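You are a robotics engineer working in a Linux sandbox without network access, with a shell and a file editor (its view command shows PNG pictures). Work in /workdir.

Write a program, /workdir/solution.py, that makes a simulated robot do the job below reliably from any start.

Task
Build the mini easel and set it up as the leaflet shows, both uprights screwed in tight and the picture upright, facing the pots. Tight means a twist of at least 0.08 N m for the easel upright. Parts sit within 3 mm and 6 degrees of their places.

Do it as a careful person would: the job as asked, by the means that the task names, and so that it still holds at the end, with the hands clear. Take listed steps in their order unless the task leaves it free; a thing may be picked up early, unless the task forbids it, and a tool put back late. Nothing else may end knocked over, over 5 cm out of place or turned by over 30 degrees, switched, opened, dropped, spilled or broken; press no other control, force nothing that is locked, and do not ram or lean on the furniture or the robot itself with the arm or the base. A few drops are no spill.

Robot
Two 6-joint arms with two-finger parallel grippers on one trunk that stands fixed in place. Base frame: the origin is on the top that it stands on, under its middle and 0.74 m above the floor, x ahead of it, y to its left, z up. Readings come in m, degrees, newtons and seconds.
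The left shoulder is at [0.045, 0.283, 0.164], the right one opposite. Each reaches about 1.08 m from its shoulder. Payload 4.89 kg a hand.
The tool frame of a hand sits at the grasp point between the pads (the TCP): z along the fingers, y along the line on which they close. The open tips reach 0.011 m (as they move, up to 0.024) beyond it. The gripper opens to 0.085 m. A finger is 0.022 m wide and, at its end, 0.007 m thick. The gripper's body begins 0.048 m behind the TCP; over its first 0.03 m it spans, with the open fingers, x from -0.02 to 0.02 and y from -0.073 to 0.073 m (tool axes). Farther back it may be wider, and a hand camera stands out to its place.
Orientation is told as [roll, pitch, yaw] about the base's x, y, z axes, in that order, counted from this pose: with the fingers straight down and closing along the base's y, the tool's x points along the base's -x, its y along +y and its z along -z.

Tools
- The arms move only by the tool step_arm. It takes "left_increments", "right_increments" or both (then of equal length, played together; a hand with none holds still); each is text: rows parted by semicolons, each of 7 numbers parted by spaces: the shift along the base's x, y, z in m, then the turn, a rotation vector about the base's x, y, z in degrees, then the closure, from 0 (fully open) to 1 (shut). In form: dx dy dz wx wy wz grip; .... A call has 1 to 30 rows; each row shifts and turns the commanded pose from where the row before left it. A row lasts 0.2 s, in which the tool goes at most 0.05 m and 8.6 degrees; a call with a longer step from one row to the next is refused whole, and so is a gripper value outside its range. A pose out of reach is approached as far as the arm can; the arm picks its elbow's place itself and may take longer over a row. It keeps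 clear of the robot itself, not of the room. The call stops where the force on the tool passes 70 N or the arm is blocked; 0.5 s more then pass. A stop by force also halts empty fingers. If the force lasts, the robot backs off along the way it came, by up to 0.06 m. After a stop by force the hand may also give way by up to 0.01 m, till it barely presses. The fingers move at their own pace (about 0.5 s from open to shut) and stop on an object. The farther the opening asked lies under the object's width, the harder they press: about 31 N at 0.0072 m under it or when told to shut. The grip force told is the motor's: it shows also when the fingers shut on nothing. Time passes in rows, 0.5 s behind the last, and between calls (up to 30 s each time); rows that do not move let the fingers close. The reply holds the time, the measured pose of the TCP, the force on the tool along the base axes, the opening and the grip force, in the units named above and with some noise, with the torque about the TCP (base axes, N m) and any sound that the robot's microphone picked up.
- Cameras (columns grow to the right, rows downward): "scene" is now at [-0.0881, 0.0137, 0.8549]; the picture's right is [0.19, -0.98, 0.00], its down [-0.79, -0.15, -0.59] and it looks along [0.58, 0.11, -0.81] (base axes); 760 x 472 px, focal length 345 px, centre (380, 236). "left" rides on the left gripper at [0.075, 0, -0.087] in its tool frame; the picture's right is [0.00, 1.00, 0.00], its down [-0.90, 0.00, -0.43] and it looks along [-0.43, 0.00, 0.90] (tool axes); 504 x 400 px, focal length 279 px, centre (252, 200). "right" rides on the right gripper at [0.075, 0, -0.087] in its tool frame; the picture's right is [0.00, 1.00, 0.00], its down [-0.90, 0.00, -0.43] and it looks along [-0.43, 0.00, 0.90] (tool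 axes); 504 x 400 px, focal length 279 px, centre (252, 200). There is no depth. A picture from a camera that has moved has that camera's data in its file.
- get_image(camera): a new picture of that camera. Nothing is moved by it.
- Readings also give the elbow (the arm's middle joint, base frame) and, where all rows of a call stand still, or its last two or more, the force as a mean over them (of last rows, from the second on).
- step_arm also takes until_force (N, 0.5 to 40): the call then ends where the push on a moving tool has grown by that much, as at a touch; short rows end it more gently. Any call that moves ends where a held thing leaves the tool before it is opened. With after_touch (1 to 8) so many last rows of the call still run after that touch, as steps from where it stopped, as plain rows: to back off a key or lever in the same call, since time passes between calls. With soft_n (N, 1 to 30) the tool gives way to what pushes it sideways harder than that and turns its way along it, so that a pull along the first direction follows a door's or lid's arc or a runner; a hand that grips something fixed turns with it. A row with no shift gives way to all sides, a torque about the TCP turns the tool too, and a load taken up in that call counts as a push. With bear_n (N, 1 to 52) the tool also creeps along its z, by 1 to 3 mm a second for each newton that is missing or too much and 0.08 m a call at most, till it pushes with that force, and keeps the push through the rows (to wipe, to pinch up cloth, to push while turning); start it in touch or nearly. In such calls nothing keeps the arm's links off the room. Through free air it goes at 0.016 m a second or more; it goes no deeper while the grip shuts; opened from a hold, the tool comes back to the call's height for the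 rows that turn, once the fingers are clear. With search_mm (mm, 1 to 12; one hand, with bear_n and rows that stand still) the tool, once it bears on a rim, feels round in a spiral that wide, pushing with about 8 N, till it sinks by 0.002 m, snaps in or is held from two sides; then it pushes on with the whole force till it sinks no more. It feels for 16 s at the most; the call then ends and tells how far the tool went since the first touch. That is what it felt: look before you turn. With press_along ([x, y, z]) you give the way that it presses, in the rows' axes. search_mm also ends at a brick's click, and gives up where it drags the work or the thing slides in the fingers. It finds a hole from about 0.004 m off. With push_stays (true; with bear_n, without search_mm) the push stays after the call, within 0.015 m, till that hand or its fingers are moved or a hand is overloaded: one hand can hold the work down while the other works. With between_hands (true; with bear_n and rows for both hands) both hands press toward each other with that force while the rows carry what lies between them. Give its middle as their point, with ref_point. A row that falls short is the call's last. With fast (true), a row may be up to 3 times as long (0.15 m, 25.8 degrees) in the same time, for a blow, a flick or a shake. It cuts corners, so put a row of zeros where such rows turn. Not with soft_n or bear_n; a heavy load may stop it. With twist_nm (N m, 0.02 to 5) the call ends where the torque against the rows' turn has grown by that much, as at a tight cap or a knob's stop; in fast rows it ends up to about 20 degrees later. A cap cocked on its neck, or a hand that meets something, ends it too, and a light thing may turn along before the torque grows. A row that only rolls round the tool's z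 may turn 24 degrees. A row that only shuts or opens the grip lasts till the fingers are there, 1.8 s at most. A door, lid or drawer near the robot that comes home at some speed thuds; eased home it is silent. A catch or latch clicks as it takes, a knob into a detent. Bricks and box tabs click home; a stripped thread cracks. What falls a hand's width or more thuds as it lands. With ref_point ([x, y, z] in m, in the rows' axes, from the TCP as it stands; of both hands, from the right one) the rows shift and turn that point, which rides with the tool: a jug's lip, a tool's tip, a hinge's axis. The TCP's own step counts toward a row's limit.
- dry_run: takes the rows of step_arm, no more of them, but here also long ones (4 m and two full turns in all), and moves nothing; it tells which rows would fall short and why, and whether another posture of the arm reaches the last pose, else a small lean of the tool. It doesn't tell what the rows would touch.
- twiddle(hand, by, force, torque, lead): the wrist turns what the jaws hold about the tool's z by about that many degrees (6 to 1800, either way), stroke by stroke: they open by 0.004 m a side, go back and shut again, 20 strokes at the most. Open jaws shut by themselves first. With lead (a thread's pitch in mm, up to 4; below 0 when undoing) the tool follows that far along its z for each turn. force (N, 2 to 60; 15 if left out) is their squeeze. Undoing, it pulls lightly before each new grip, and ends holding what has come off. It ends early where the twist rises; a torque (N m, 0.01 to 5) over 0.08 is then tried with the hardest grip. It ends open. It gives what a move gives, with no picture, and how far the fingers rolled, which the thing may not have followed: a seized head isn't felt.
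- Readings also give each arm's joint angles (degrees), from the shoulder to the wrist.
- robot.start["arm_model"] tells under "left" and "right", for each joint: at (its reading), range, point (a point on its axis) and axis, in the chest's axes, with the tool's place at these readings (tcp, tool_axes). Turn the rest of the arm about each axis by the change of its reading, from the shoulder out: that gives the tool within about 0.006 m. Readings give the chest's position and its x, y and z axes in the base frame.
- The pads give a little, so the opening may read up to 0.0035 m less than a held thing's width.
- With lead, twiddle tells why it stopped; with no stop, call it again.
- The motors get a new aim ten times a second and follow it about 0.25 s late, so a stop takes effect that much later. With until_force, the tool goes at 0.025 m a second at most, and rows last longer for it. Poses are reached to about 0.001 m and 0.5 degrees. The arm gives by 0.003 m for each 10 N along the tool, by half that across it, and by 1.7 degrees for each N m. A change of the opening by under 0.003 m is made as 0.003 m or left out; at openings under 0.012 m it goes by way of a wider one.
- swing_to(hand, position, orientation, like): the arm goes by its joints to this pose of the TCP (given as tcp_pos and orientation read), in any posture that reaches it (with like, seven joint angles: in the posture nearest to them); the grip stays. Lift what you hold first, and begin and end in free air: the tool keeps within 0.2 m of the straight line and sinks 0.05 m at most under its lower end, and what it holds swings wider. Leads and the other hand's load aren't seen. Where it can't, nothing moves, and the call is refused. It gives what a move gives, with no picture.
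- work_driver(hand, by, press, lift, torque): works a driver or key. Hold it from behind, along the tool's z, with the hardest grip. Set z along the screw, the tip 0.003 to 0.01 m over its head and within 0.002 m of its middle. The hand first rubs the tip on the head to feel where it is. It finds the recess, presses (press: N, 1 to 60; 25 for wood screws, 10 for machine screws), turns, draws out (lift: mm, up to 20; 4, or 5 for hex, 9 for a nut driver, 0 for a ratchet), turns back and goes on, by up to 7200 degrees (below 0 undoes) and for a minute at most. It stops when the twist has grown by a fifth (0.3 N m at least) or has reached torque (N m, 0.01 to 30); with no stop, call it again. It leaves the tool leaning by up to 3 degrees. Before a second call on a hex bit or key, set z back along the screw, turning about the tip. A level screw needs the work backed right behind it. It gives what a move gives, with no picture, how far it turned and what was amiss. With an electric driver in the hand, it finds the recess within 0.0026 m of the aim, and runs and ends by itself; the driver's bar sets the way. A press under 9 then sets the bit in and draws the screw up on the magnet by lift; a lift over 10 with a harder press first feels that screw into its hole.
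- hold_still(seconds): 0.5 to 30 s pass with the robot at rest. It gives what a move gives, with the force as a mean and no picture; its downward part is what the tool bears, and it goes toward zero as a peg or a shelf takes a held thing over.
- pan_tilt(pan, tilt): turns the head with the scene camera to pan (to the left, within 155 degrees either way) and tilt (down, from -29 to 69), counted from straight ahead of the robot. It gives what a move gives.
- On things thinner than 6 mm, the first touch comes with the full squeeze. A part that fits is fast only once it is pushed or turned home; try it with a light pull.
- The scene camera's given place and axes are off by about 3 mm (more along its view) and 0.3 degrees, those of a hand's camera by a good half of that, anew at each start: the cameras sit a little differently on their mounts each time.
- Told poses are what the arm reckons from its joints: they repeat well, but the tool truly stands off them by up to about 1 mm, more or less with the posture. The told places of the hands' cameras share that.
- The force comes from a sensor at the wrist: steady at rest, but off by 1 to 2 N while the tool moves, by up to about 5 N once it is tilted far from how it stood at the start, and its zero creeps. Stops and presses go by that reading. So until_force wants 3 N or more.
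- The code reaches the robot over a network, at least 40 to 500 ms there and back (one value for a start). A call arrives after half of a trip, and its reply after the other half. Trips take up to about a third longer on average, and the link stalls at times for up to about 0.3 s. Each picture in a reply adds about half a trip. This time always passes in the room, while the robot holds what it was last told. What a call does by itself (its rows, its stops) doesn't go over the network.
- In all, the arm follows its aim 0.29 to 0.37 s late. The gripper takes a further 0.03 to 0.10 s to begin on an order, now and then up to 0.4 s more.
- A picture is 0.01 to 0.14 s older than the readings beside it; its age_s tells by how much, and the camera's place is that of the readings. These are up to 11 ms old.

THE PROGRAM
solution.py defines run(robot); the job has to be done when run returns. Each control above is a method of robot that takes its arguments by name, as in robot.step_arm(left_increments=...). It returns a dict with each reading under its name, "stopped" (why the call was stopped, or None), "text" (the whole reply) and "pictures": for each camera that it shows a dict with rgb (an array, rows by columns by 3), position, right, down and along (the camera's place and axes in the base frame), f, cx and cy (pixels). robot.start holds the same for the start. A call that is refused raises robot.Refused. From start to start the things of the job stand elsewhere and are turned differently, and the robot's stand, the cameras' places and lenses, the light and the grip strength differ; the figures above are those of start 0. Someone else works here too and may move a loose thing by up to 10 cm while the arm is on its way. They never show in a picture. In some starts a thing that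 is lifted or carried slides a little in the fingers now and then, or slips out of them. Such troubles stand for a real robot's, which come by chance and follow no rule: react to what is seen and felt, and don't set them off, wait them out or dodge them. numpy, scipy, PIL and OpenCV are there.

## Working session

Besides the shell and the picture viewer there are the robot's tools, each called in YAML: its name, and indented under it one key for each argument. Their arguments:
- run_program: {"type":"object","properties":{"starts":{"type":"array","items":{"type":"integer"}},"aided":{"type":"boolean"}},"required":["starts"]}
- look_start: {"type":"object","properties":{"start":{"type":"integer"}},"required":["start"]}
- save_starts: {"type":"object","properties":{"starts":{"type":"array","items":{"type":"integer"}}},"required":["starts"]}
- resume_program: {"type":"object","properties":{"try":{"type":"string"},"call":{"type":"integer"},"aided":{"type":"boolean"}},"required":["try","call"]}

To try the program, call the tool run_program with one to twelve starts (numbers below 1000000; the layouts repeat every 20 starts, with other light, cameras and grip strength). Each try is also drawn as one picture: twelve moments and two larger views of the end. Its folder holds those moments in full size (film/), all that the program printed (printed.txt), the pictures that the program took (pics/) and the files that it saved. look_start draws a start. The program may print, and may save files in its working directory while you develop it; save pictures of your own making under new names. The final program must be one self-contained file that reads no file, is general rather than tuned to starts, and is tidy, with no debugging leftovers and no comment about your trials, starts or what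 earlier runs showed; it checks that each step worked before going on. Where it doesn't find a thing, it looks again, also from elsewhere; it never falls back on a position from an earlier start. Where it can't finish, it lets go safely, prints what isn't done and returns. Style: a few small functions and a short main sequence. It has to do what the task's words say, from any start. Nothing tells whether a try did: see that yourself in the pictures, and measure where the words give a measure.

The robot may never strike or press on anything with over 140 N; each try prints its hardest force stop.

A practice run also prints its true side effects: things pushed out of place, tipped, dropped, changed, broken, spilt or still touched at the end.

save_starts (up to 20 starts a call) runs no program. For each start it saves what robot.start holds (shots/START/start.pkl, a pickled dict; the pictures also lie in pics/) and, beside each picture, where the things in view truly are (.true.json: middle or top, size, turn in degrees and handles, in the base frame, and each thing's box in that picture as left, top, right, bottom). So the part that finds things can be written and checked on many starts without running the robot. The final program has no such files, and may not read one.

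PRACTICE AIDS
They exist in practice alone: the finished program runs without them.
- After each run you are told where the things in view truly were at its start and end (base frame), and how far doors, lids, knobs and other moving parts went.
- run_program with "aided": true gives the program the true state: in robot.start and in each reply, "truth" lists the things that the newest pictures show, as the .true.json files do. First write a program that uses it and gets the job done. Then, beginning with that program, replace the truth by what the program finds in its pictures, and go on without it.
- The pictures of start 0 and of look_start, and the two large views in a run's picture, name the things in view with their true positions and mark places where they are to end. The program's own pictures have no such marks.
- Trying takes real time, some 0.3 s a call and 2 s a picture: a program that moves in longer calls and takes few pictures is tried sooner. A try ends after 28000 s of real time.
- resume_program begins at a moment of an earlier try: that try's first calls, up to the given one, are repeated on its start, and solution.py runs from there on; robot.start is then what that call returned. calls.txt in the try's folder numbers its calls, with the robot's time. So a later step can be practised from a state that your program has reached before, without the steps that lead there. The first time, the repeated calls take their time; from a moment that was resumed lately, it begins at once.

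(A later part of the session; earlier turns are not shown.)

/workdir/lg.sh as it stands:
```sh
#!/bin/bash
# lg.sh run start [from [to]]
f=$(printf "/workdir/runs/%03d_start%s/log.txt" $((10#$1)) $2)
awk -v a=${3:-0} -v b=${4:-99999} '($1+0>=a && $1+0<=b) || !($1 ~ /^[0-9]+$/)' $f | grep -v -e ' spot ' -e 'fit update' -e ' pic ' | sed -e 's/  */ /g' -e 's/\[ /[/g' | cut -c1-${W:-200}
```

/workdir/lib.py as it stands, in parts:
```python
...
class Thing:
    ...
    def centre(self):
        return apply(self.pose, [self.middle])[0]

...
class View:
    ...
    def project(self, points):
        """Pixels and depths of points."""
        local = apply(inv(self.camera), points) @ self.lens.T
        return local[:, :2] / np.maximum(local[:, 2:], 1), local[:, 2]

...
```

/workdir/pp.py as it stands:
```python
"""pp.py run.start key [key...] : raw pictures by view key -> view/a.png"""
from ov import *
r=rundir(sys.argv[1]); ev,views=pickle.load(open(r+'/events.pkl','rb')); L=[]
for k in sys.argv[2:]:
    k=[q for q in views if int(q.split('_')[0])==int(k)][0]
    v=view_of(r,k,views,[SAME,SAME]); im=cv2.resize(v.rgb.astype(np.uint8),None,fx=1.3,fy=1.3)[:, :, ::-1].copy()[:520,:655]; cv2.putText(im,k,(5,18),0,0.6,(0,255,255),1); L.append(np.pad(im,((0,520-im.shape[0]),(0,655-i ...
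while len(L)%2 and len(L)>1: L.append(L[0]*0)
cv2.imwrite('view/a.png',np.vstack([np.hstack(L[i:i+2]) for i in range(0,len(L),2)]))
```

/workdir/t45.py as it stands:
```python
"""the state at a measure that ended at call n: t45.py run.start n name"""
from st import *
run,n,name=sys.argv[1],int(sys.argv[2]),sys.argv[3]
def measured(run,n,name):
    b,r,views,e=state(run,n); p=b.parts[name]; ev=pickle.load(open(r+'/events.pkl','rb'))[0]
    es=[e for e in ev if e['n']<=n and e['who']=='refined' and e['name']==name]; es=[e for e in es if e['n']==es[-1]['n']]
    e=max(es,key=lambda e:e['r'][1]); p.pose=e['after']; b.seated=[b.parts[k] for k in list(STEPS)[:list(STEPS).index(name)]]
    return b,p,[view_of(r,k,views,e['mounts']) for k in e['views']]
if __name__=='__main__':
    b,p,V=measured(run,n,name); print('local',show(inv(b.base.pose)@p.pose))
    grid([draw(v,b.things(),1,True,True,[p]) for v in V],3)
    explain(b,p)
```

```bash
cd /workdir; cat st.py | head -80; W=210 ./lg.sh 029 212 305 345
```

```text
"""a Bench in the state of a logged event"""
from ov import *
import mock
def state(run,n=None):
    r=rundir(run); ev,views=pickle.load(open(r+'/events.pkl','rb'))
    e=[e for e in ev if n is None or e['n']<=n][-1]
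    b=Bench(mock.Mock(int(run.split('.')[1])%20)); P=e['poses']
    for k,t in b.parts.items(): t.pose=P.get(k)
    b.leaflet.pose=P['leaflet']; b.edge=P['bar'][1,3]; b.fixtures=make_room(b.edge)
    for t,k in zip(make_boards().values(),[k for k in P if 'board' in k]): t.pose=P[k]; b.fixtures.append(t)
    for a in b.arms: a.pose=a.home=viewpoint((480,a.side*330,0),470,0,12)
    return b,r,views,e
def why(bench,arm,part,tool,way,opening):
    steps=np.array([shift(*way*s) for s in np.linspace(0,1,int(norm(way)/30)+2)]); tools=steps@tool
    r={t.name:arm.room(tools,[t],opening,beside=shift(0,-arm.side*900,600)@DOWN,snug=True).min() for t in bench.things(part)}
    r['none']=arm.room(tools,[],opening,beside=arm.other.home,snug=True).min()-0.01
    k=sorted(r,key=r.get)[:2]; return ' '.join('%s %.0f'%(a,r[a]) for a in k)
def explain(bench,part):
    print(part.name,show(part.pose))
    for arm in bench.arms:
        for tool,width in part.grasps:
            pk=part.pose@part.twins@tool
            rp=[arm.room(np.array([shift(*LIFT*s) for s in np.linspace(0,1,4)])@t,bench.things(part),width+10,beside=arm.other.home,snug=True).min() for t in pk]
            print(arm.name,'tilt %.0f'%angle(tool[:3,2],-Z),'| pick',why(bench,arm,part,pk[np.argmax(rp)],LIFT,width+10))
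305 1004.7 step r line<close_in<hand_over 3 [578.6 3.2 383.9] [-67.5 -20.4 158. ] F [2.2 -1.6 -0.9] op 64.1 
306 1008.1 step r close_in<hand_over<build 10 {'until_force': 7} [587.5 40.5 369.3] [-67.6 -20.4 158. ] F [2.1 -1.2 -0.9] op 64.1 
307 1010.0 step r fingers<take<close_in<hand_over 1 [587.6 40. 369.5] [-67.5 -20.3 158.1] F [2.2 -1.6 -0.8] op 43.5 
308 1011.3 step l fingers<release<hand_over 1 [579.9 80.1 370.6] [-38. -35.7 -38.3] F [0.8 1.3 2.8] op 68.7 
309 1013.3 step l line<hand_over<build 6 [581.4 133.7 415.5] [-38. -35.7 -38.3] F [0.6 1.1 2.9] op 68.7 
310 1016.9 step l <genexpr><park 13 [541.3 329.5 378.8] [-0.2 12. -0.1] F [-0.3 -0.3 0.4] op 68.7 
311 1023.8 step r <genexpr><aims 30 [570.9 -205.3 229. ] [-0.4 44.9 -3.1] F [-0.1 0.8 1.3] op 42.9 
312 1025.2 step r <genexpr><aims 3 [572.9 -205. 191.7] [0.3 45.4 -2.6] F [-0.4 0.7 0.6] op 42.9 
313 1025.2 fit measure_hold beaker ['313_right'] 0.49 0.74 (564.9 -204.7 146.2) y-77.7 l0.5 moved [-0.6 -0. 0.4 0. 0.1 0. ] err 
313 1025.2 fit measure_hold beaker ['313_right'] 0.52 0.70 (565.3 -204.9 144.2) y-77.7 l1.2 moved [0.4 -0.2 -2. -0.1 -1.7 -0. ] err 
313 1025.2 fit measure_hold beaker ['313_right'] 0.56 0.76 (562.5 -204.6 140.1) y-77.7 l0.5 moved [-2.9 0. 2.2 0. 0.1 -0. ] err 
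313 1025.2 fit measure_hold beaker ['313_right'] 0.53 0.72 (562.5 -204.8 140.1) y-77.7 l0.4 moved [-0. -0.2 0. 0. -0. 0. ] err 
313 1025.2 fit measure_hold beaker ['313_right'] 0.51 0.77 (557.7 -204.4 145.9) y-77.9 l8.6 moved [-1.8 -0.1 -0.5 -0. -0.8 -0. ] err 
313 1025.2 fit measure_hold beaker ['313_right'] 0.51 0.77 (557.7 -204.6 145.8) y-77.9 l8.5 moved [0.1 -0.1 -0.1 0. -0.1 0. ] err 
313 1025.2 fit measure_hold beaker ['313_right'] 0.55 0.74 (555.5 -204.3 140.7) y-77.9 l8.9 moved [-4. 0.1 2.3 -0. -0.5 -0. ] err 
313 1025.2 fit measure_hold beaker ['313_right'] 0.57 0.78 (555.5 -204.3 140.7) y-77.9 l8.8 moved [0. -0.1 0. -0. -0.1 0. ] err 
313 1025.2 fit measure_hold beaker ['313_right'] 0.52 0.74 (567.7 -204.9 143.7) y-77.8 l4.4 moved [-3.9 0. -2.6 0.2 4.2 0. ] err 
313 1025.2 fit measure_hold beaker ['313_right'] 0.57 0.75 (565.7 -204.9 142.5) y-77.7 l2.5 moved [-2. -0. -1.2 0.1 2. 0. ] err 
313 1025.2 fit measure_hold beaker ['313_right'] 0.57 0.77 (566.1 -204.8 138.4) y-77.8 l5.0 moved [-5.4 0.1 0.1 0.2 3.6 0. ] err 
313 1025.2 fit measure_hold beaker ['313_right'] 0.53 0.71 (565.7 -204.9 138.8) y-77.8 l4.2 moved [-0.4 -0.1 0.4 0. 0.8 0. ] err 
313 1025.2 fit measure_hold beaker ['313_right'] 0.49 0.75 (549.9 -204.1 148.2) y-78.4 l17.6 moved [-3.6 0. 0.4 -0. -0.8 -0. ] err 
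313 1025.2 fit measure_hold beaker ['313_right'] 0.48 0.72 (549.9 -204.2 148.2) y-78.4 l17.6 moved [-0. -0.1 -0.1 0. 0. -0. ] err 
313 1025.2 fit measure_hold beaker ['313_right'] 0.54 0.74 (548.6 -203.9 143.2) y-78.3 l17.2 moved [-4.9 0.1 3.4 -0.1 -1.2 -0. ] err 
313 1025.2 fit measure_hold beaker ['313_right'] 0.51 0.70 (548.0 -204.0 142.5) y-78.3 l17.2 moved [-0.6 -0.1 -0.7 0. 0.1 0. ] err 
313 1025.2 fit measure_hold beaker ['313_right'] 0.40 0.61 (577.7 -205.3 147.1) y-78.4 l17.5 moved [0.2 -0. -0.6 0. 0.1 0. ] err 
313 1025.2 fit measure_hold beaker ['313_right'] 0.43 0.67 (577.2 -205.3 146.6) y-78.4 l17.0 moved [-0.4 -0. -0.5 0. 0.5 0. ] err 
313 1025.2 fit measure_hold beaker ['313_right'] 0.41 0.60 (574.4 -205.3 140.6) y-78.3 l16.0 moved [-3.1 -0. 1. 0.1 1.6 0. ] err 
313 1025.2 fit measure_hold beaker ['313_right'] 0.41 0.57 (574.1 -205.3 140.7) y-78.3 l15.6 moved [-0.2 -0.1 0.1 0. 0.4 0. ] err 
313 1025.2 fit measure_easel base ['313_right'] 0.99 1.48 (450.4 -52.5 -0.0) y87.7 l0.1 moved [-0.5 -2.2 -0.1 -0. 0. 0.4] err 
313 1025.2 fit measure_easel base ['313_right'] 0.99 1.49 (450.4 -52.4 -0.1) y87.7 l0.1 moved [-0. 0. -0.1 -0. 0. 0. ] err 
314 1028.5 step r <genexpr><aims 6 [496.5 -129.3 102.9] [0.2 47.5 -2. ] F [-0.5 1.1 0.4] op 42.9 
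315 1028.5 fit measure_hold beaker ['315_right'] 0.58 0.81 (487.7 -129.3 53.9) y-77.1 l0.4 moved [0.2 -0. -0.1 -0. -0.1 -0. ] err 
315 1028.5 fit measure_hold beaker ['315_right'] 0.61 0.86 (488.1 -129.5 52.6) y-77.1 l1.6 moved [0.6 -0.2 -1.4 -0. -1.2 0. ] err 
315 1028.5 fit measure_hold beaker ['315_right'] 0.63 0.88 (485.4 -129.5 51.6) y-77.1 l1.2 moved [-2.7 -0. -1. 0.1 2.7 0. ] err 
315 1028.5 fit measure_hold beaker ['315_right'] 0.54 0.77 (485.3 -129.1 49.3) y-77.1 l0.5 moved [-2.2 0.2 3.3 0. 0.9 0. ] err 
315 1028.5 fit measure_hold beaker ['315_right'] 0.61 0.89 (485.3 -129.2 50.2) y-77.1 l0.9 moved [-0. -0. 0.9 0. 0.4 0. ] err 
315 1028.5 fit measure_hold beaker ['315_right'] 0.58 0.78 (480.4 -129.3 53.9) y-77.2 l8.2 moved [-0.5 -0.2 -0.8 -0. -0.4 0. ] err 
315 1028.5 fit measure_hold beaker ['315_right'] 0.62 0.89 (480.1 -129.4 51.8) y-77.2 l7.3 moved [-0.3 -0.1 -2.1 -0. -0.9 -0. ] err 
315 1028.5 fit measure_hold beaker ['315_right'] 0.62 0.90 (478.1 -129.0 49.8) y-77.2 l8.9 moved [-2.8 0. 3.1 0. 0.3 0. ] err 
315 1028.5 fit measure_hold beaker ['315_right'] 0.61 0.88 (478.1 -129.1 50.1) y-77.2 l9.0 moved [-0.1 -0.1 0.3 0. 0.1 0. ] err 
315 1028.5 fit measure_hold beaker ['315_right'] 0.50 0.74 (494.4 -129.7 54.4) y-77.3 l8.9 moved [0.2 -0.1 0.1 0. 0.5 0. ] err 
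315 1028.5 fit measure_hold beaker ['315_right'] 0.53 0.78 (494.3 -129.8 54.4) y-77.2 l8.8 moved [-0.1 -0.1 0. 0. 0.1 0. ] err 
315 1028.5 fit measure_hold beaker ['315_right'] 0.55 0.77 (488.5 -129.4 46.6) y-77.1 l5.7 moved [-5.6 0.2 0.4 0.1 3.7 0. ] err 
315 1028.5 fit measure_hold beaker ['315_right'] 0.52 0.72 (488.3 -129.4 47.3) y-77.1 l4.8 moved [-0.2 -0. 0.7 0. 0.8 0. ] err 
315 1028.5 fit measure_hold beaker ['315_right'] 0.61 0.82 (472.6 -129.0 56.0) y-77.7 l17.4 moved [-2. -0.2 -0.5 0. -0.2 -0. ] err 
315 1028.5 fit measure_hold beaker ['315_right'] 0.60 0.81 (472.6 -129.1 55.8) y-77.7 l17.3 moved [-0. -0.1 -0.2 0. -0.1 0. ] err 
315 1028.5 fit measure_hold beaker ['315_right'] 0.59 0.85 (471.0 -128.7 51.7) y-77.7 l17.3 moved [-3.6 0.1 3.1 -0. -0.3 -0. ] err 
315 1028.5 fit measure_hold beaker ['315_right'] 0.61 0.87 (471.0 -128.8 52.0) y-77.7 l17.3 moved [0. -0.1 0.4 0. -0. 0. ] err 
315 1028.5 fit measure_hold beaker ['315_right'] 0.47 0.69 (500.1 -129.8 54.9) y-77.8 l18.1 moved [-0.5 -0. -0.6 0. 0.3 -0. ] err 
315 1028.5 fit measure_hold beaker ['315_right'] 0.48 0.71 (499.9 -129.9 54.5) y-77.8 l18.1 moved [-0.2 -0. -0.4 -0. -0.1 -0. ] err 
315 1028.5 fit measure_hold beaker ['315_right'] 0.47 0.70 (497.4 -129.7 49.8) y-77.7 l17.1 moved [-3.2 0. 2.2 0. 1.3 0. ] err 
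315 1028.5 fit measure_hold beaker ['315_right'] 0.46 0.69 (497.2 -129.8 50.3) y-77.7 l16.5 moved [-0.2 -0.1 0.6 0. 0.5 0. ] err 
315 1028.5 fit measure_easel base ['313_right', '315_right'] 0.99 1.48 (450.3 -52.2 -0.3) y87.7 l0.1 moved [-0.1 0.2 -0.2 -0. 0. -0. ] err 
315 1028.5 fit measure_easel base ['313_right', '315_right'] 1.00 1.49 (450.2 -52.2 -0.4) y87.7 l0.1 moved [-0. 0. -0.1 -0. 0. 0. ] err 
316 1032.3 step r line<settle<build_in 8 {'until_force': 8} [497.4 -128.2 86.9] [0.1 46.6 -2.6] F [-0.2 1.1 0.3] op 42.9 
317 1033.9 step r line<settle<build_in 4 [497.4 -128.3 82.9] [0.1 46.6 -2.1] F [-1. 1.1 0.7] op 42.9 
318 1036.4 step r line<lower<build_in 8 {'until_force': 8} [496.9 -128.3 67. ] [0. 46.4 -2.4] F [-0.5 1.8 0.5] op 42.9 
319 1037.7 step r fingers<build_in<build 1 [496.9 -128.3 67. ] [0. 46.4 -2.5] F [-0.5 2.1 0.4] op 58.3 
320 1039.5 step r line<build_in<build 5 [497.3 -128.3 117.1] [0. 46.3 -2.4] F [-0.2 1.3 0.2] op 58.3 
321 1043.0 step r <genexpr><look 13 [567.4 -175. 93.7] [-0.4 40. -30.3] F [0.2 0.4 0.8] op 58.3 
323 1047.0 step r <genexpr><look 14 [440.7 -208.9 94.4] [0.5 39.9 -119.7] F [2.3 -1.1 -1.1] op 58.3 
324 1047.0 fit measure_easel base ['322_right', '324_right'] 0.91 1.40 (450.4 -52.0 -0.5) y87.7 l0.1 moved [0.2 0.2 -0.1 -0. 0. 0. ] err 
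324 1047.0 fit measure_easel base ['322_right', '324_right'] 0.91 1.40 (450.4 -52.0 -0.5) y87.7 l0.1 moved [-0. 0. -0.1 -0. 0. 0. ] err 
324 1047.0 fit confirm beaker ['322_right', '324_right'] 0.60 0.80 (486.5 -127.6 14.0) y87.7 l0.0 moved [-0.9 0.9 -1.5 0.1 -0.1 -0. ] err 
324 1047.0 fit confirm beaker ['322_right', '324_right'] 0.59 0.78 (486.6 -127.6 14.0) y87.7 l0.1 moved [0. 0. -0. 0. -0. -0.] err 
325 1050.0 step r <genexpr><look 7 [487.4 -220.1 93.3] [0.1 40.4 -90.1] F [1.6 -0.4 -0.7] op 58.3 
327 1053.3 step r <genexpr><look 11 [568.2 -174.9 94.3] [0. 39.9 -29.9] F [0.6 1.4 -0.7] op 58.3 
329 1059.7 step r <genexpr><look 26 [532.8 -48.2 93.4] [-0.4 39.9 59.7] F [-0.4 0.7 0.7] op 58.3 
330 1059.7 fit measure_easel base ['326_right', '328_right', '330_right'] 0.84 1.33 (450.3 -52.0 -0.5) y87.7 l0.1 moved [-0.1 0. 0.1 -0. -0. -0. ] err 
330 1059.7 fit measure_easel base ['326_right', '328_right', '330_right'] 0.84 1.33 (450.3 -52.0 -0.4) y87.7 l0.1 moved [0. -0. 0. -0. -0. -0.] err 
330 1059.7 fit confirm beaker ['326_right', '328_right', '330_right'] 0.58 0.79 (486.5 -127.9 13.8) y87.7 l0.3 moved [-0.8 0.6 -1.9 -0.1 -0. -0. ] err 
330 1059.7 fit confirm beaker ['326_right', '328_right', '330_right'] 0.58 0.79 (486.5 -128.0 13.8) y87.7 l0.4 moved [0. -0.1 -0. -0.1 -0. -0. ] err 
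330 1059.7 TROUBLE the beaker is not in its place
331 1064.3 step r <genexpr><park<survey 13 [540.9 -330.4 378.4] [0.2 11.9 0.3] F [0.9 0.5 -0.7] op 58.3 
334 1064.3 refine beaker ['332_left', '333_right', '334_scene'] 0.47 0.79 (487.4 -121.5 5.8) y0.1 l3.9 mark 0.50 err 
334 1064.3 refine beaker ['332_left', '333_right', '334_scene'] 0.52 1.11 (490.6 -150.5 25.9) y75.4 l90.0 mark 0.50 err 
334 1064.3 refine beaker ['332_left', '333_right', '334_scene'] 0.72 1.41 (487.4 -123.4 60.2) y-0.1 l180.0 mark 0.50 err 
334 1064.3 refine beaker ['332_left', '333_right', '334_scene'] 0.50 0.84 (487.3 -133.2 23.0) y-0.2 l1.1 mark 0.50 err 
334 1064.3 refine beaker ['332_left', '333_right', '334_scene'] 0.38 0.90 (490.0 -152.2 48.6) y163.5 l90.0 mark 0.50 err 
334 1064.3 refine beaker ['332_left', '333_right', '334_scene'] 0.84 1.59 (487.3 -134.1 79.5) y0.1 l180.0 mark 0.50 err 
335 1070.1 step r <genexpr><look 10 [567.5 -179.2 102.7] [-0.3 40. -30.2] F [0. 0.8 0.6] op 58.3 
337 1074.0 step r <genexpr><look 14 [441.6 -213.9 103.5] [-0.2 40. -120.3] F [1.7 -0.4 -0.8] op 58.3 
339 1076.5 step r <genexpr><look 7 [487.1 -226.3 102.5] [0.4 40.1 -89.6] F [1.5 -0.7 -0.8] op 58.3 
340 1076.5 refine beaker ['336_right', '338_right', '340_right'] 0.98 1.80 (486.4 -127.5 70.2) y-1.0 l180.0 mark 0.50 err 
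340 1076.5 refine beaker ['336_right', '338_right', '340_right'] 0.97 1.79 (486.4 -127.5 70.1) y-1.3 l180.0 mark 0.50 err 
340 1076.5 refine beaker ['336_right', '338_right', '340_right'] 0.62 1.15 (486.4 -127.5 13.5) y-0.6 l0.0 mark 0.50 err 
340 1076.5 refine beaker ['336_right', '338_right', '340_right'] 0.61 1.13 (486.4 -127.5 13.6) y-1.6 l0.0 mark 0.50 err 
340 1076.5 refine beaker ['336_right', '338_right', '340_right'] 0.37 0.83 (482.9 -145.8 26.8) y72.7 l84.5 mark 0.50 err 
340 1076.5 refine beaker ['336_right', '338_right', '340_right'] 0.38 0.85 (482.4 -144.5 23.8) y81.4 l77.7 mark 0.50 err 
340 1076.5 refine beaker ['336_right', '338_right', '340_right'] 0.97 1.79 (486.4 -127.4 70.0) y-1.5 l180.0 mark 0.50 err 
340 1076.5 refine beaker ['336_right', '338_right', '340_right'] 0.98 1.80 (486.4 -127.5 70.1) y-1.6 l180.0 mark 0.50 err 
340 1076.5 refine beaker ['336_right', '338_right', '340_right'] 0.61 1.13 (486.4 -127.5 13.7) y-1.1 l0.0 mark 0.50 err 
340 1076.5 refine beaker ['336_right', '338_right', '340_right'] 0.61 1.13 (486.4 -127.5 13.6) y-1.6 l0.0 mark 0.50 err 
340 1076.5 refine beaker ['336_right', '338_right', '340_right'] 0.21 0.65 (490.5 -150.4 48.4) y-92.2 l90.0 mark 0.50 err 
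340 1076.5 refine beaker ['336_right', '338_right', '340_right'] 0.23 0.68 (489.7 -150.4 48.4) y-84.6 l90.0 mark 0.50 err 
340 1076.5 refine beaker ['336_right', '338_right', '340_right'] 0.98 1.80 (486.4 -127.5 70.2) y-1.1 l180.0 mark 0.50 err 
340 1076.5 refine beaker ['336_right', '338_right', '340_right'] 0.97 1.79 (486.4 -127.5 70.1) y-1.0 l180.0 mark 0.50 err 
341 1083.0 step r <genexpr><fetch 12 [493.6 -130.1 132.1] [-0.4 50.1 -16.7] F [-0.6 1.5 0. ] op 62.3 
342 1083.0 fit find_again beaker ['342_right'] 1.00 1.33 (486.5 -127.6 70.1) y-1.3 l180.0 moved [0.1 -0.2 -0. -0. -0. 0. ] err 
342 1083.0 fit find_again beaker ['342_right'] 1.00 1.33 (486.5 -127.6 70.1) y-1.3 l180.0 moved [-0. 0. -0. -0. -0. -0.] err 
343 1084.8 step r line<close_in<fetch 3 [493.2 -129.2 110.9] [0.4 49.9 -16.1] F [0.1 1.9 0.7] op 62.3 
344 1088.3 step r close_in<fetch<build 9 {'until_force': 7} [493.1 -130. 61.6] [0.2 50. -16.3] F [-0.4 1.6 0.6] op 62.3 
345 1090.2 step r fingers<take<close_in<fetch 1 [493.3 -130.1 61.9] [-0.1 49.9 -16.5] F [0.1 1.7 0.6] op 44.1 
```

```bash
cd /workdir; W=170 ./lg.sh 029 212 255 304 | grep -v "measure_hold" | cut -c1-170; python3 pp.py 29.212 336 338 340
```

```text
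255 887.3 step l line<lower<build_in 4 {'until_force': 8} [417.6 -47.8 235.1] [0.3 0.4 87.6] F [-0.3 -0.1 0. ] op 51.3 
256 889.8 step l line<lower<build_in 8 {'until_force': 8} [417.6 -47.7 225.3] [0.3 0. 88.1] F [-0.5 0.8 4.4] op 51.3 
257 891.5 step l fingers<build_in<build 1 [417.6 -47.7 225.3] [0.4 0. 88.1] F [-0.3 0.1 0.8] op 64.7 
258 893.7 step l line<build_in<build 7 [417.1 -47.4 319.1] [0.1 0.2 87.8] F [-0.4 -0.2 -0.1] op 64.7 
259 895.7 step l <genexpr><look 5 [418.2 -55.7 346.7] [0.1 -14.9 89.6] F [-0.6 -0.4 -0.5] op 64.7 
261 898.8 step l <genexpr><look 10 [417.3 64.4 292.6] [-0.1 39.9 90. ] F [0.3 0.8 2.4] op 64.7 
262 898.8 fit measure_easel base ['260_left', '262_left'] 0.91 1.34 (451.1 -50.8 0.1) y87.7 l0.1 moved [0.6 -0.8 0. 0. 0. 0.2] err 
262 898.8 fit measure_easel base ['260_left', '262_left'] 0.92 1.34 (451.1 -50.8 0.1) y87.7 l0.1 moved [0. -0. 0. 0. 0. 0.] err 
262 898.8 fit confirm clamp ['260_left', '262_left'] 0.94 1.41 (406.3 -48.3 202.1) y87.8 l0.4 moved [-0.1 0.3 -0.1 -0.3 0.1 0.1] err 
262 898.8 fit confirm clamp ['260_left', '262_left'] 0.92 1.39 (406.2 -48.3 202.1) y87.8 l0.6 moved [-0. 0. -0. -0.1 0.1 0. ] err 
263 902.7 step l <genexpr><look 10 [532.3 237.4 162.4] [0.2 -14.7 90.2] F [-1. -1. -0.5] op 64.7 
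265 906.0 step l <genexpr><look 11 [588.8 340.2 108.5] [-0.3 39.9 60. ] F [0.7 1.5 1.9] op 64.7 
267 909.8 step l <genexpr><look 13 [526.4 244.2 161.5] [0. -15. -0.2] F [-0.2 -0.1 0.6] op 64.7 
268 909.8 refine crest ['264_left', '266_left', '268_left'] 0.57 1.19 (530.2 247.0 51.3) y0.4 l180.0 mark 0.50 err 
268 909.8 refine crest ['264_left', '266_left', '268_left'] 0.58 1.20 (530.1 247.0 51.6) y0.4 l180.0 mark 0.50 err 
268 909.8 refine crest ['264_left', '266_left', '268_left'] 0.96 1.77 (532.2 246.9 21.1) y0.3 l0.0 mark 0.50 err 
268 909.8 refine crest ['264_left', '266_left', '268_left'] 0.96 1.77 (532.2 246.9 21.0) y0.3 l0.0 mark 0.50 err 
268 909.8 refine crest ['264_left', '266_left', '268_left'] 0.50 1.08 (490.3 246.5 21.5) y0.3 l0.0 mark 0.50 err 
268 909.8 refine crest ['264_left', '266_left', '268_left'] 0.50 1.08 (490.3 246.6 21.5) y0.3 l0.0 mark 0.50 err 
268 909.8 refine crest ['264_left', '266_left', '268_left'] 0.45 1.01 (564.4 247.0 21.4) y0.4 l0.0 mark 0.50 err 
268 909.8 refine crest ['264_left', '266_left', '268_left'] 0.59 1.16 (550.9 246.7 20.5) y-179.5 l2.2 mark 0.50 err 
268 909.8 refine crest ['264_left', '266_left', '268_left'] 0.48 1.05 (531.9 261.0 36.4) y0.6 l90.0 mark 0.50 err 
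268 909.8 refine crest ['264_left', '266_left', '268_left'] 0.49 1.07 (531.9 261.0 36.5) y0.6 l90.0 mark 0.50 err 
268 909.8 refine crest ['264_left', '266_left', '268_left'] 0.36 0.81 (490.2 229.3 35.5) y-176.6 l93.7 mark 0.50 err 
268 909.8 refine crest ['264_left', '266_left', '268_left'] 0.36 0.88 (493.0 260.6 36.8) y0.9 l90.0 mark 0.50 err 
268 909.8 refine crest ['264_left', '266_left', '268_left'] 0.29 0.77 (572.7 261.6 37.2) y0.6 l90.0 mark 0.50 err 
268 909.8 refine crest ['264_left', '266_left', '268_left'] 0.31 0.79 (572.4 261.5 37.0) y0.5 l90.0 mark 0.50 err 
268 909.8 refine crest ['264_left', '266_left', '268_left'] 0.58 1.20 (530.1 247.0 51.7) y0.4 l180.0 mark 0.50 err 
268 909.8 refine crest ['264_left', '266_left', '268_left'] 0.58 1.20 (530.1 247.0 51.6) y0.4 l180.0 mark 0.50 err 
268 909.8 refine crest ['264_left', '266_left', '268_left'] 0.52 1.11 (495.8 246.8 51.9) y0.3 l180.0 mark 0.50 err 
268 909.8 refine crest ['264_left', '266_left', '268_left'] 0.51 1.10 (496.0 246.8 52.0) y0.3 l180.0 mark 0.50 err 
268 909.8 refine crest ['264_left', '266_left', '268_left'] 0.44 1.00 (576.3 247.2 52.2) y0.4 l180.0 mark 0.50 err 
268 909.8 refine crest ['264_left', '266_left', '268_left'] 0.44 1.00 (576.5 247.3 52.1) y0.4 l180.0 mark 0.50 err 
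268 909.8 refine crest ['264_left', '266_left', '268_left'] 0.95 1.76 (532.2 246.9 20.9) y0.3 l0.0 mark 0.50 err 
268 909.8 refine crest ['264_left', '266_left', '268_left'] 0.96 1.77 (532.2 246.9 21.0) y0.3 l0.0 mark 0.50 err 
268 909.8 refine crest ['264_left', '266_left', '268_left'] 0.49 1.07 (496.5 246.7 20.9) y0.3 l0.0 mark 0.50 err 
268 909.8 refine crest ['264_left', '266_left', '268_left'] 0.51 1.09 (497.4 246.6 21.3) y0.4 l0.0 mark 0.50 err 
268 909.8 refine crest ['264_left', '266_left', '268_left'] 0.48 0.99 (565.9 246.2 18.2) y0.2 l8.2 mark 0.50 err 
268 909.8 refine crest ['264_left', '266_left', '268_left'] 0.52 1.06 (559.9 246.1 19.0) y0.2 l6.6 mark 0.50 err 
268 909.8 refine crest ['264_left', '266_left', '268_left'] 0.52 1.11 (531.9 260.9 35.6) y0.7 l90.0 mark 0.50 err 
268 909.8 refine crest ['264_left', '266_left', '268_left'] 0.49 1.06 (531.9 261.0 36.4) y0.6 l90.0 mark 0.50 err 
268 909.8 refine crest ['264_left', '266_left', '268_left'] 0.37 0.83 (494.0 229.9 34.9) y-177.2 l94.2 mark 0.50 err 
268 909.8 refine crest ['264_left', '266_left', '268_left'] 0.38 0.91 (494.5 260.6 36.7) y0.9 l90.0 mark 0.50 err 
268 909.8 refine crest ['264_left', '266_left', '268_left'] 0.31 0.73 (569.0 262.9 32.8) y2.2 l89.9 mark 0.50 err 
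268 909.8 refine crest ['264_left', '266_left', '268_left'] 0.35 0.80 (564.2 232.5 38.5) y-179.5 l94.2 mark 0.50 err 
268 909.8 refine crest ['264_left', '266_left', '268_left'] 0.57 1.19 (530.2 247.0 51.3) y0.4 l180.0 mark 0.50 err 
268 909.8 refine crest ['264_left', '266_left', '268_left'] 0.58 1.20 (530.1 247.0 51.6) y0.4 l180.0 mark 0.50 err 
268 909.8 refine crest ['264_left', '266_left', '268_left'] 0.51 1.10 (495.5 246.8 51.6) y0.2 l180.0 mark 0.50 err 
268 909.8 refine crest ['264_left', '266_left', '268_left'] 0.51 1.10 (496.0 246.8 52.0) y0.3 l180.0 mark 0.50 err 
268 909.8 refine crest ['264_left', '266_left', '268_left'] 0.46 1.02 (571.8 247.2 51.8) y0.4 l180.0 mark 0.50 err 
268 909.8 refine crest ['264_left', '266_left', '268_left'] 0.48 1.05 (567.5 247.2 52.0) y0.3 l180.0 mark 0.50 err 
269 926.3 step l <genexpr><fetch 5 [532.3 247. 121.4] [0.3 -0.2 0.2] F [-0.5 -0.2 0.5] op 46.1 
270 926.3 fit find_again crest ['270_left'] 1.00 1.33 (532.3 247.0 21.0) y0.5 l0.0 moved [0.2 0.1 0. 0. -0. 0.2] err 
270 926.3 fit find_again crest ['270_left'] 1.00 1.33 (532.3 247.0 21.0) y0.5 l0.0 moved [-0. 0. -0. 0. -0. 0.] err 
271 928.1 step l line<close_in<fetch 3 [532.2 246.2 99.7] [-0.2 -0.2 0.8] F [-0.4 0. 0.4] op 46.1 
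272 931.6 step l close_in<fetch<build 9 {'until_force': 7} [532.2 247.4 50.9] [-0.2 0.3 0.7] F [-0.4 -0.3 0.6] op 46.1 
273 932.9 step l fingers<take<close_in<fetch 1 [532.1 247.3 50.9] [-0.2 0.2 0.4] F [-0.6 -0.4 0.4] op 28.1 
274 935.1 step l line<fetch<build 7 [531.9 247.6 120.7] [-0.1 0.3 0.4] F [-0.1 0.3 -0.8] op 28.1 
275 939.0 step l <genexpr><aims 15 [577.2 -49.3 327.4] [-0.3 0.1 -92.3] F [-0.3 0.2 -0.8] op 28.1 
276 939.0 fit measure_easel base ['276_left'] 0.99 1.49 (450.5 -50.2 0.1) y87.8 l0.1 moved [-0.6 0.6 0. 0. 0. 0. ] err 
276 939.0 fit measure_easel base ['276_left'] 1.00 1.49 (450.5 -50.2 0.1) y87.8 l0.1 moved [-0. 0. 0. 0. 0. -0.] err 
277 942.0 step l <genexpr><aims 7 [406. -47.8 306.2] [-0.1 1.1 -92.2] F [0.1 0. -0.5] op 28.1 
278 942.0 fit measure_easel base ['276_left', '278_left'] 0.99 1.47 (450.3 -50.2 0.1) y87.7 l0.1 moved [-0.2 0. -0. 0. 0. -0.1] err 
278 942.0 fit measure_easel base ['276_left', '278_left'] 0.99 1.47 (450.3 -50.2 0.1) y87.7 l0.1 moved [0. -0. -0. 0. 0. 0.] err 
279 945.3 step l line<settle<build_in 9 {'until_force': 8} [405.2 -48.8 287.8] [-0.1 1. -92.2] F [-0.4 0. -0.3] op 28.1 
280 947.0 step l line<settle<build_in 4 [405.4 -48.9 284.6] [-0.6 1. -92.2] F [0. 0.1 -0.2] op 28.1 
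281 949.4 step l line<lower<build_in 8 {'until_force': 8} [405.6 -48.9 268.7] [-0.1 1.6 -92.2] F [-0.6 0.1 -0.6] op 28.1 
282 951.3 step l line<lower<build_in 5 {'until_force': 8} [405.8 -48.9 266.6] [-0.1 0.5 -92.3] F [-1.3 1.3 4.5] op 28.1 
283 953.0 step l fingers<build_in<build 1 [405.8 -48.8 266.5] [-0.1 0.4 -92.2] F [-0.7 -0.3 0.1] op 42.3 
284 954.9 step l line<build_in<build 5 [405. -49. 316.8] [-0.4 1.6 -92.2] F [-0.2 0.2 -0.1] op 42.3 
285 956.8 step l <genexpr><look 5 [406. -41.5 393.9] [-0.2 -15.1 -89.9] F [0.1 0.2 1. ] op 42.3 
287 961.3 step l <genexpr><look 17 [293.7 -47. 339.5] [-0.3 40.2 179.9] F [-0.9 -0.9 2.3] op 42.3 
288 961.3 fit measure_easel base ['286_left', '288_left'] 0.91 1.37 (450.9 -50.2 0.1) y87.3 l0.1 moved [0.6 -0.1 0. -0. 0. -0.4] err 
288 961.3 fit measure_easel base ['286_left', '288_left'] 0.92 1.38 (450.9 -50.2 0.1) y87.3 l0.1 moved [0. 0. 0. -0. 0. -0.] err 
288 961.3 fit confirm crest ['286_left', '288_left'] 0.91 1.21 (405.9 -48.8 235.1) y87.5 l0.2 moved [-0.4 -1. -2. -0.1 0. 0.2] err 
288 961.3 fit confirm crest ['286_left', '288_left'] 0.91 1.20 (405.9 -48.8 235.0) y87.5 l0.2 moved [0. -0. -0.1 -0. -0. 0. ] err 
289 967.2 step l <genexpr><look 18 [496. 324.7 138.7] [0.3 -15.1 -119.9] F [0. 0.1 1.1] op 42.0 
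291 970.4 step l <genexpr><look 10 [454.9 254. 84.7] [0.2 40.2 -119.7] F [-1.1 -1.2 0. ] op 42.3 
293 974.9 step l <genexpr><look 17 [510.2 328.7 138.2] [-0.1 -15. -30.2] F [-0.7 -0.3 0.6] op 42.3 
294 974.9 refine beaker ['290_left', '292_left', '294_left'] 0.88 1.66 (500.1 334.2 65.1) y0.6 l180.0 mark 0.50 err 
294 974.9 refine beaker ['290_left', '292_left', '294_left'] 0.91 1.70 (500.1 334.2 65.1) y1.2 l180.0 mark 0.50 err 
294 974.9 refine beaker ['290_left', '292_left', '294_left'] 0.84 1.62 (499.3 333.9 8.9) y-1.2 l1.4 mark 0.50 err 
294 974.9 refine beaker ['290_left', '292_left', '294_left'] 0.85 1.62 (499.5 333.9 8.9) y-2.8 l1.3 mark 0.50 err 
294 974.9 refine beaker ['290_left', '292_left', '294_left'] 0.35 0.86 (517.1 354.1 32.9) y1.7 l90.0 mark 0.50 err 
294 974.9 refine beaker ['290_left', '292_left', '294_left'] 0.33 0.77 (516.7 355.5 40.3) y47.9 l100.2 mark 0.50 err 
294 974.9 refine beaker ['290_left', '292_left', '294_left'] 0.90 1.68 (500.1 334.2 65.1) y0.2 l180.0 mark 0.50 err 
294 974.9 refine beaker ['290_left', '292_left', '294_left'] 0.90 1.69 (500.0 334.2 65.1) y0.9 l180.0 mark 0.50 err 
294 974.9 refine beaker ['290_left', '292_left', '294_left'] 0.83 1.58 (499.5 334.1 9.0) y-3.0 l1.1 mark 0.50 err 
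294 974.9 refine beaker ['290_left', '292_left', '294_left'] 0.85 1.64 (499.5 333.9 8.9) y-4.1 l1.2 mark 0.50 err 
294 974.9 refine beaker ['290_left', '292_left', '294_left'] 0.31 0.80 (511.7 347.6 47.4) y-135.9 l90.0 mark 0.50 err 
294 974.9 refine beaker ['290_left', '292_left', '294_left'] 0.28 0.75 (511.3 347.3 48.0) y-128.7 l90.0 mark 0.50 err 
294 974.9 refine beaker ['290_left', '292_left', '294_left'] 0.90 1.69 (500.1 334.5 65.6) y-0.8 l180.0 mark 0.50 err 
294 974.9 refine beaker ['290_left', '292_left', '294_left'] 0.91 1.70 (500.1 334.3 65.2) y-1.7 l180.0 mark 0.50 err 
295 982.2 step l <genexpr><fetch 13 [507. 336.8 127.4] [0. 49.9 16. ] F [1.2 1.1 0.7] op 62.3 
296 982.2 fit find_again beaker ['296_left'] 0.93 1.26 (500.2 334.3 65.1) y1.3 l180.0 moved [0.2 0. -0. -0. 0. 0.1] err 
296 982.2 fit find_again beaker ['296_left'] 0.93 1.26 (500.2 334.3 65.1) y1.4 l180.0 moved [0. 0. -0. -0. 0. 0.1] err 
297 984.0 step l line<close_in<fetch 3 [506.8 336.7 105.8] [-0.1 50. 16.4] F [1.2 1.5 0.4] op 62.3 
298 987.8 step l close_in<fetch<build 10 {'until_force': 7} [507.2 336.2 56.9] [0. 49.9 16.4] F [1.7 1.6 0.4] op 62.1 
299 989.9 step l fingers<take<close_in<fetch 1 [507.2 336.1 57.1] [0. 50. 16.4] F [1.2 1.6 0.5] op 44.1 
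300 992.1 step l line<fetch<build 7 [507.2 336. 126.9] [0. 49.9 16.4] F [1.3 1.4 -0.1] op 44.1 
301 996.7 step l <genexpr><hand_over 16 [579.8 80. 371. ] [-37.8 -35.8 -38.5] F [0.9 1.7 2.4] op 44.1 
303 1002.9 step r <genexpr><hand_over 25 [575.8 -13.2 390.4] [-68.1 -20.5 158.3] F [1.5 -1.4 -0.9] op 64.1 
304 1002.9 fit find_again beaker ['304_right'] 0.56 0.74 (572.1 84.1 365.5) y28.5 l89.7 moved [-1.5 -0.3 1.5 -0. -0. -0. ] err 
304 1002.9 fit find_again beaker ['304_right'] 0.61 0.82 (572.1 83.6 365.7) y28.5 l89.7 moved [-0. -0.4 0.2 -0. -0. -0. ] err 
```

View /workdir/view/a.png

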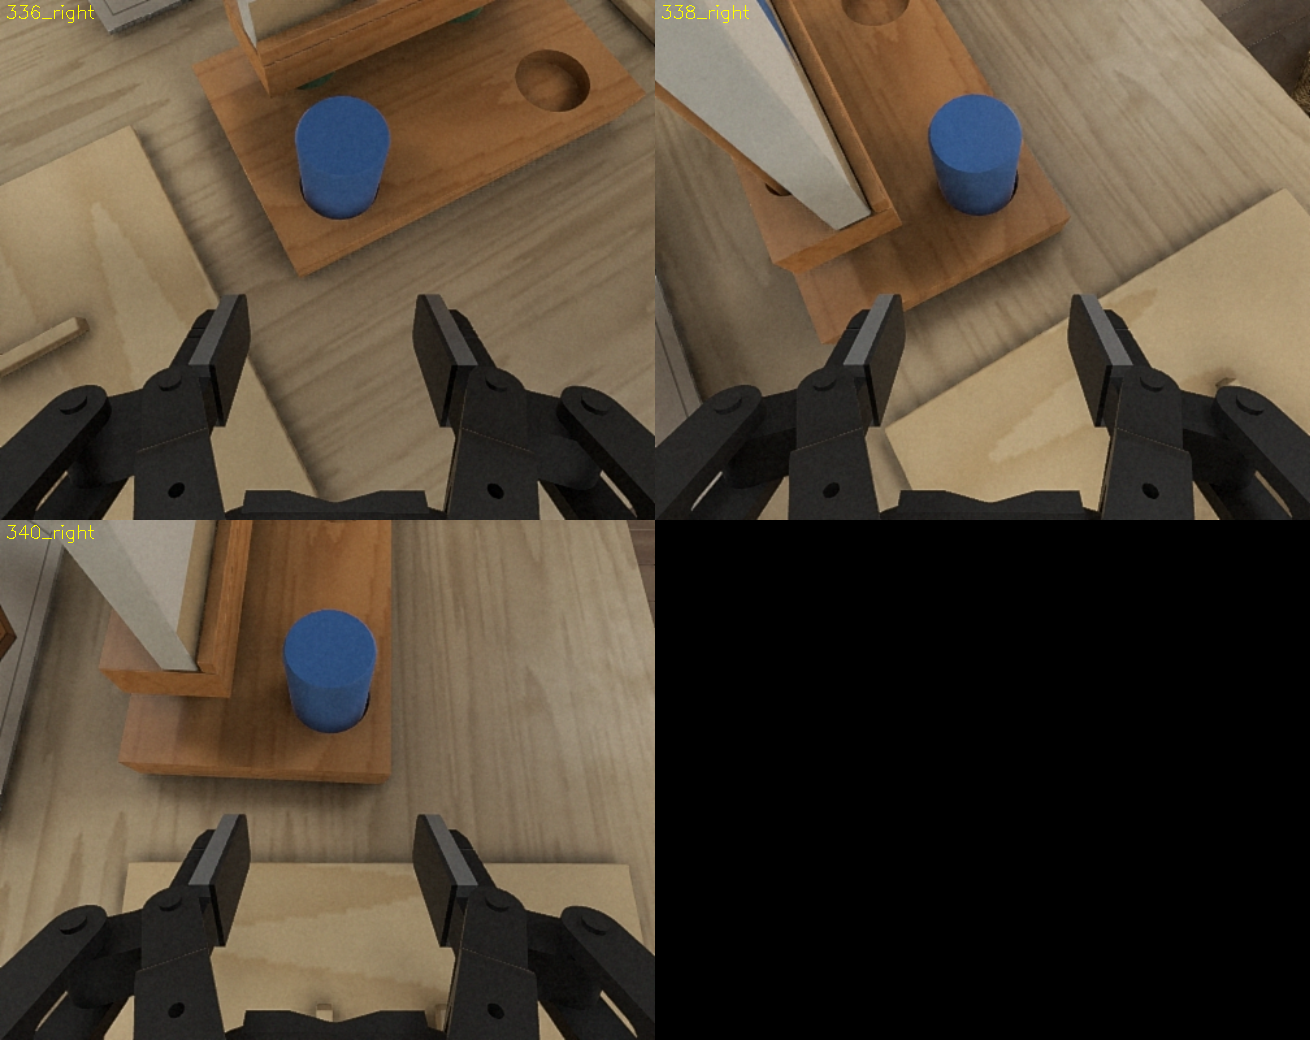

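```bash
cd /workdir; cat ov.py; cat pp.py; grep -n "refine beaker" runs/029_start217/log.txt | head -30 | cut -c1-150
```

```text
"""ov.py run:n[:name] ...  overlays of the last fit made at call n"""
import sys
from dv2 import *
def world(poses):
    P=make_parts(); P['leaflet']=make_leaflet()
    for k,t in P.items(): t.pose=poses.get(k)
    return P
def rundir(r): return r if '/' in r else glob.glob('runs/%03d_start%s'%(int(r.split('.')[0]),r.split('.')[1]))[0]
def view_of(r,key,views,mounts,cover=False):
    d=views[key]; arms=[FakeArm('left'),FakeArm('right')]
    for a,t,o,m in zip(arms,d['tools'],d['openings'],mounts): a.pose,a.opening,a.mount=t,o,m
    arm={'left':arms[0],'right':arms[1]}.get(key.split('_')[1])
    files=[f for f in sorted(glob.glob(r+'/pics/*.png'),key=lambda f:int(f.split('/')[-1].split('_')[0])) if not f.split('/')[-1].startswith('000_')]
    files=files[len(files)-len(views):]; f=files[list(views).index(key)]; assert f.endswith(key.split('_')[1]+'.png'),(f,key)
    v=View(pic(f),arms,arm,d['tone']); v.key=r.split('start')[1]+' '+key; v.info=d; return v
def crop(view,things,th,size=300):
    px=view.project(apply(th.pose,th.corners))[0].clip(0,view.free.shape[::-1]); c=(px.min(0)+px.max(0))/2; h=(px.max(0)-px.min(0)).max()/2+25
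    sc=max(1,min(8,round(size/h)))
    im=draw(view,things,sc,True,True,[th]); im=np.pad(im,((1500,1500),(1500,1500),(0,0))); x,y=(c*sc+1500).astype(int); k=int(h*sc)
    im=cv2.resize(im[y-k:y+k,x-k:x+k],(2*size,2*size),interpolation=cv2.INTER_AREA); cv2.putText(im,view.key+' '+th.name,(5,18),0,0.6,(0,255,255),1); return im
if __name__=='__main__':
    L=[]; zoom='-z' in sys.argv; every='-a' in sys.argv
    for a in [a for a in sys.argv[1:] if a[0]!='-']:
        r,n,*name=a.split(':'); r=rundir(r); ev,views=pickle.load(open(r+'/events.pkl','rb'))
        es=[e for e in ev if e['n']==int(n) and (not name or name[0] in e['name'])]
        e=es[-1] if es else dict(views=[k for k in views if int(k.split('_')[0])==int(n)],name=None,mounts=[SAME,SAME])
        P=world(e['poses'] if es else views[e['views'][0]]['poses'])
        for k in e['views'][-3:]:
            v=view_of(r,k,views,e['mounts']); T=list(P.values())
            L.append(crop(v,T,P[e['name']],250) if zoom else draw(v,T,1.5 if 'scene' not in k else 1,True,True,None if every or not es else [P[e['name']]]))
    grid(L,min(len(L),3 if zoom else 2))
"""pp.py run.start key [key...] : raw pictures by view key -> view/a.png"""
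from ov import *
r=rundir(sys.argv[1]); ev,views=pickle.load(open(r+'/events.pkl','rb')); L=[]
for k in sys.argv[2:]:
    k=[q for q in views if int(q.split('_')[0])==int(k)][0]
    v=view_of(r,k,views,[SAME,SAME]); im=cv2.resize(v.rgb.astype(np.uint8),None,fx=1.3,fy=1.3)[:, :, ::-1].copy()[:520,:655]; cv2.putText(im,k,(5,18),0,0.6,(0,255,255),1); L.append(np.pad(im,((0,520-im.shape[0]),(0,655-im.shape[1]),(0,0))))
while len(L)%2 and len(L)>1: L.append(L[0]*0)
cv2.imwrite('view/a.png',np.vstack([np.hstack(L[i:i+2]) for i in range(0,len(L),2)]))
51:  6    7.1   refine beaker ['004_left', '005_right', '006_scene'] 0.79 1.55 (510.1 358.6 5.2) y0.1 l0.0 mark 0.50 err 
53:  6    7.1   refine beaker ['004_left', '005_right', '006_scene'] 0.65 1.30 (539.8 383.0 28.1) y46.7 l91.4 mark 0.50 err 
55:  6    7.1   refine beaker ['004_left', '005_right', '006_scene'] 0.88 1.65 (509.9 358.6 60.6) y0.1 l180.0 mark 0.50 err 
1419:405 1269.0   refine beaker ['401_left', '403_left', '405_left'] 0.98 1.81 (510.7 358.8 65.5) y0.9 l180.0 mark 0.50 err 
1420:405 1269.0   refine beaker ['401_left', '403_left', '405_left'] 0.98 1.80 (510.7 358.7 65.5) y0.0 l180.0 mark 0.50 err 
1421:405 1269.0   refine beaker ['401_left', '403_left', '405_left'] 0.92 1.82 (510.7 358.8 9.1) y0.4 l0.0 mark 0.50 err 
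1422:405 1269.0   refine beaker ['401_left', '403_left', '405_left'] 0.92 1.81 (510.7 358.8 9.1) y-1.4 l0.0 mark 0.50 err 
1423:405 1269.0   refine beaker ['401_left', '403_left', '405_left'] 0.31 0.74 (488.5 375.7 34.3) y-70.7 l88.9 mark 0.50 err 
1424:405 1269.0   refine beaker ['401_left', '403_left', '405_left'] 0.26 0.73 (488.5 375.6 34.9) y-92.2 l90.0 mark 0.50 err 
1425:405 1269.0   refine beaker ['401_left', '403_left', '405_left'] 0.98 1.81 (510.6 358.8 65.4) y-1.1 l180.0 mark 0.50 err 
1426:405 1269.0   refine beaker ['401_left', '403_left', '405_left'] 0.98 1.81 (510.7 358.7 65.5) y0.4 l180.0 mark 0.50 err 
1427:405 1269.0   refine beaker ['401_left', '403_left', '405_left'] 0.93 1.85 (510.7 358.8 9.2) y-1.3 l0.0 mark 0.50 err 
1428:405 1269.0   refine beaker ['401_left', '403_left', '405_left'] 0.92 1.81 (510.7 358.8 9.1) y-0.5 l0.0 mark 0.50 err 
1429:405 1269.0   refine beaker ['401_left', '403_left', '405_left'] 0.33 0.83 (522.1 344.8 47.0) y128.3 l90.0 mark 0.50 err 
1430:405 1269.0   refine beaker ['401_left', '403_left', '405_left'] 0.36 0.82 (521.6 345.4 46.7) y148.2 l86.2 mark 0.50 err 
1431:405 1269.0   refine beaker ['401_left', '403_left', '405_left'] 0.98 1.81 (510.7 358.7 65.7) y0.1 l180.0 mark 0.50 err 
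1432:405 1269.0   refine beaker ['401_left', '403_left', '405_left'] 0.98 1.80 (510.7 358.7 65.5) y-0.4 l180.0 mark 0.50 err 
1509:449 1370.0   refine beaker ['445_left', '447_left', '449_left'] 0.97 1.72 (638.4 -16.3 21.4) y-179.4 l90.4 mark 0.50 err 
1510:449 1370.0   refine beaker ['445_left', '447_left', '449_left'] 0.96 1.72 (638.4 -16.3 21.5) y-179.5 l90.5 mark 0.50 err 
1511:449 1370.0   refine beaker ['445_left', '447_left', '449_left'] 0.17 0.22 (641.0 18.8 -3.0) y-1.3 l11.9 mark 0.50 err 
1512:449 1370.0   refine beaker ['445_left', '447_left', '449_left'] 0.14 0.28 (638.3 13.7 -3.2) y-0.3 l0.0 mark 0.50 err 
1513:449 1370.0   refine beaker ['445_left', '447_left', '449_left'] 0.95 1.75 (638.4 -16.4 21.3) y-119.9 l90.0 mark 0.50 err 
1514:449 1370.0   refine beaker ['445_left', '447_left', '449_left'] 0.95 1.76 (638.4 -16.4 21.3) y-174.6 l90.0 mark 0.50 err 
1515:449 1370.0   refine beaker ['445_left', '447_left', '449_left'] 0.33 0.76 (634.4 9.8 51.8) y-1.8 l168.6 mark 0.50 err 
1516:449 1370.0   refine beaker ['445_left', '447_left', '449_left'] 0.33 0.77 (634.4 9.7 51.8) y-2.3 l168.4 mark 0.50 err 
1517:449 1370.0   refine beaker ['445_left', '447_left', '449_left'] 0.08 0.16 (636.1 11.0 22.5) y-0.1 l0.0 mark 0.50 err 
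1518:449 1370.0   refine beaker ['445_left', '447_left', '449_left'] 0.09 0.18 (636.3 11.1 21.7) y-0.6 l0.0 mark 0.50 err 
1519:449 1370.0   refine beaker ['445_left', '447_left', '449_left'] 0.95 1.70 (638.4 -16.3 21.6) y-127.9 l90.3 mark 0.50 err 
1520:449 1370.0   refine beaker ['445_left', '447_left', '449_left'] 0.95 1.76 (638.4 -16.4 21.3) y171.9 l90.0 mark 0.50 err 
1521:449 1370.0   refine beaker ['445_left', '447_left', '449_left'] 0.18 0.54 (632.7 11.2 76.5) y1.5 l174.6 mark 0.50 err 
```

```bash
cd /workdir; cat > t47.py <<'E'
"""crops of the beaker at a measure: t47.py run.start:call ..."""
from t45 import *
E
sed -i 's/^run,n,name=sys.argv\[1\],int(sys.argv\[2\]),sys.argv\[3\]$//' t45.py; sed -i "s/^    b,p,V=measured(run,n,name); print('local'/    run,n,name=sys.argv[1],int(sys.argv[2]),sys.argv[3]\n    b,p,V=measured(run,n,name); print('local'/" t45.py
cat >> t47.py <<'E'
L=[]
for a in sys.argv[1:]:
    run,n=a.split(':'); b,p,V=measured(run,int(n),'beaker')
    for v in V:
        c=v.project([p.centre()])[0][0].astype(int); im=np.pad(v.rgb.astype(np.uint8),((100,100),(100,100),(0,0)))[c[1]+30:c[1]+170,c[0]+30:c[0]+170,::-1]
        L.append(cv2.resize(im,(420,420),interpolation=cv2.INTER_CUBIC))
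cv2.imwrite('view/a.png',np.vstack([np.hstack(L[i:i+3]) for i in range(0,len(L),3)]))
E
python3 t47.py 29.212:294 29.217:405 29.212:340
```

```text
(no output)
```

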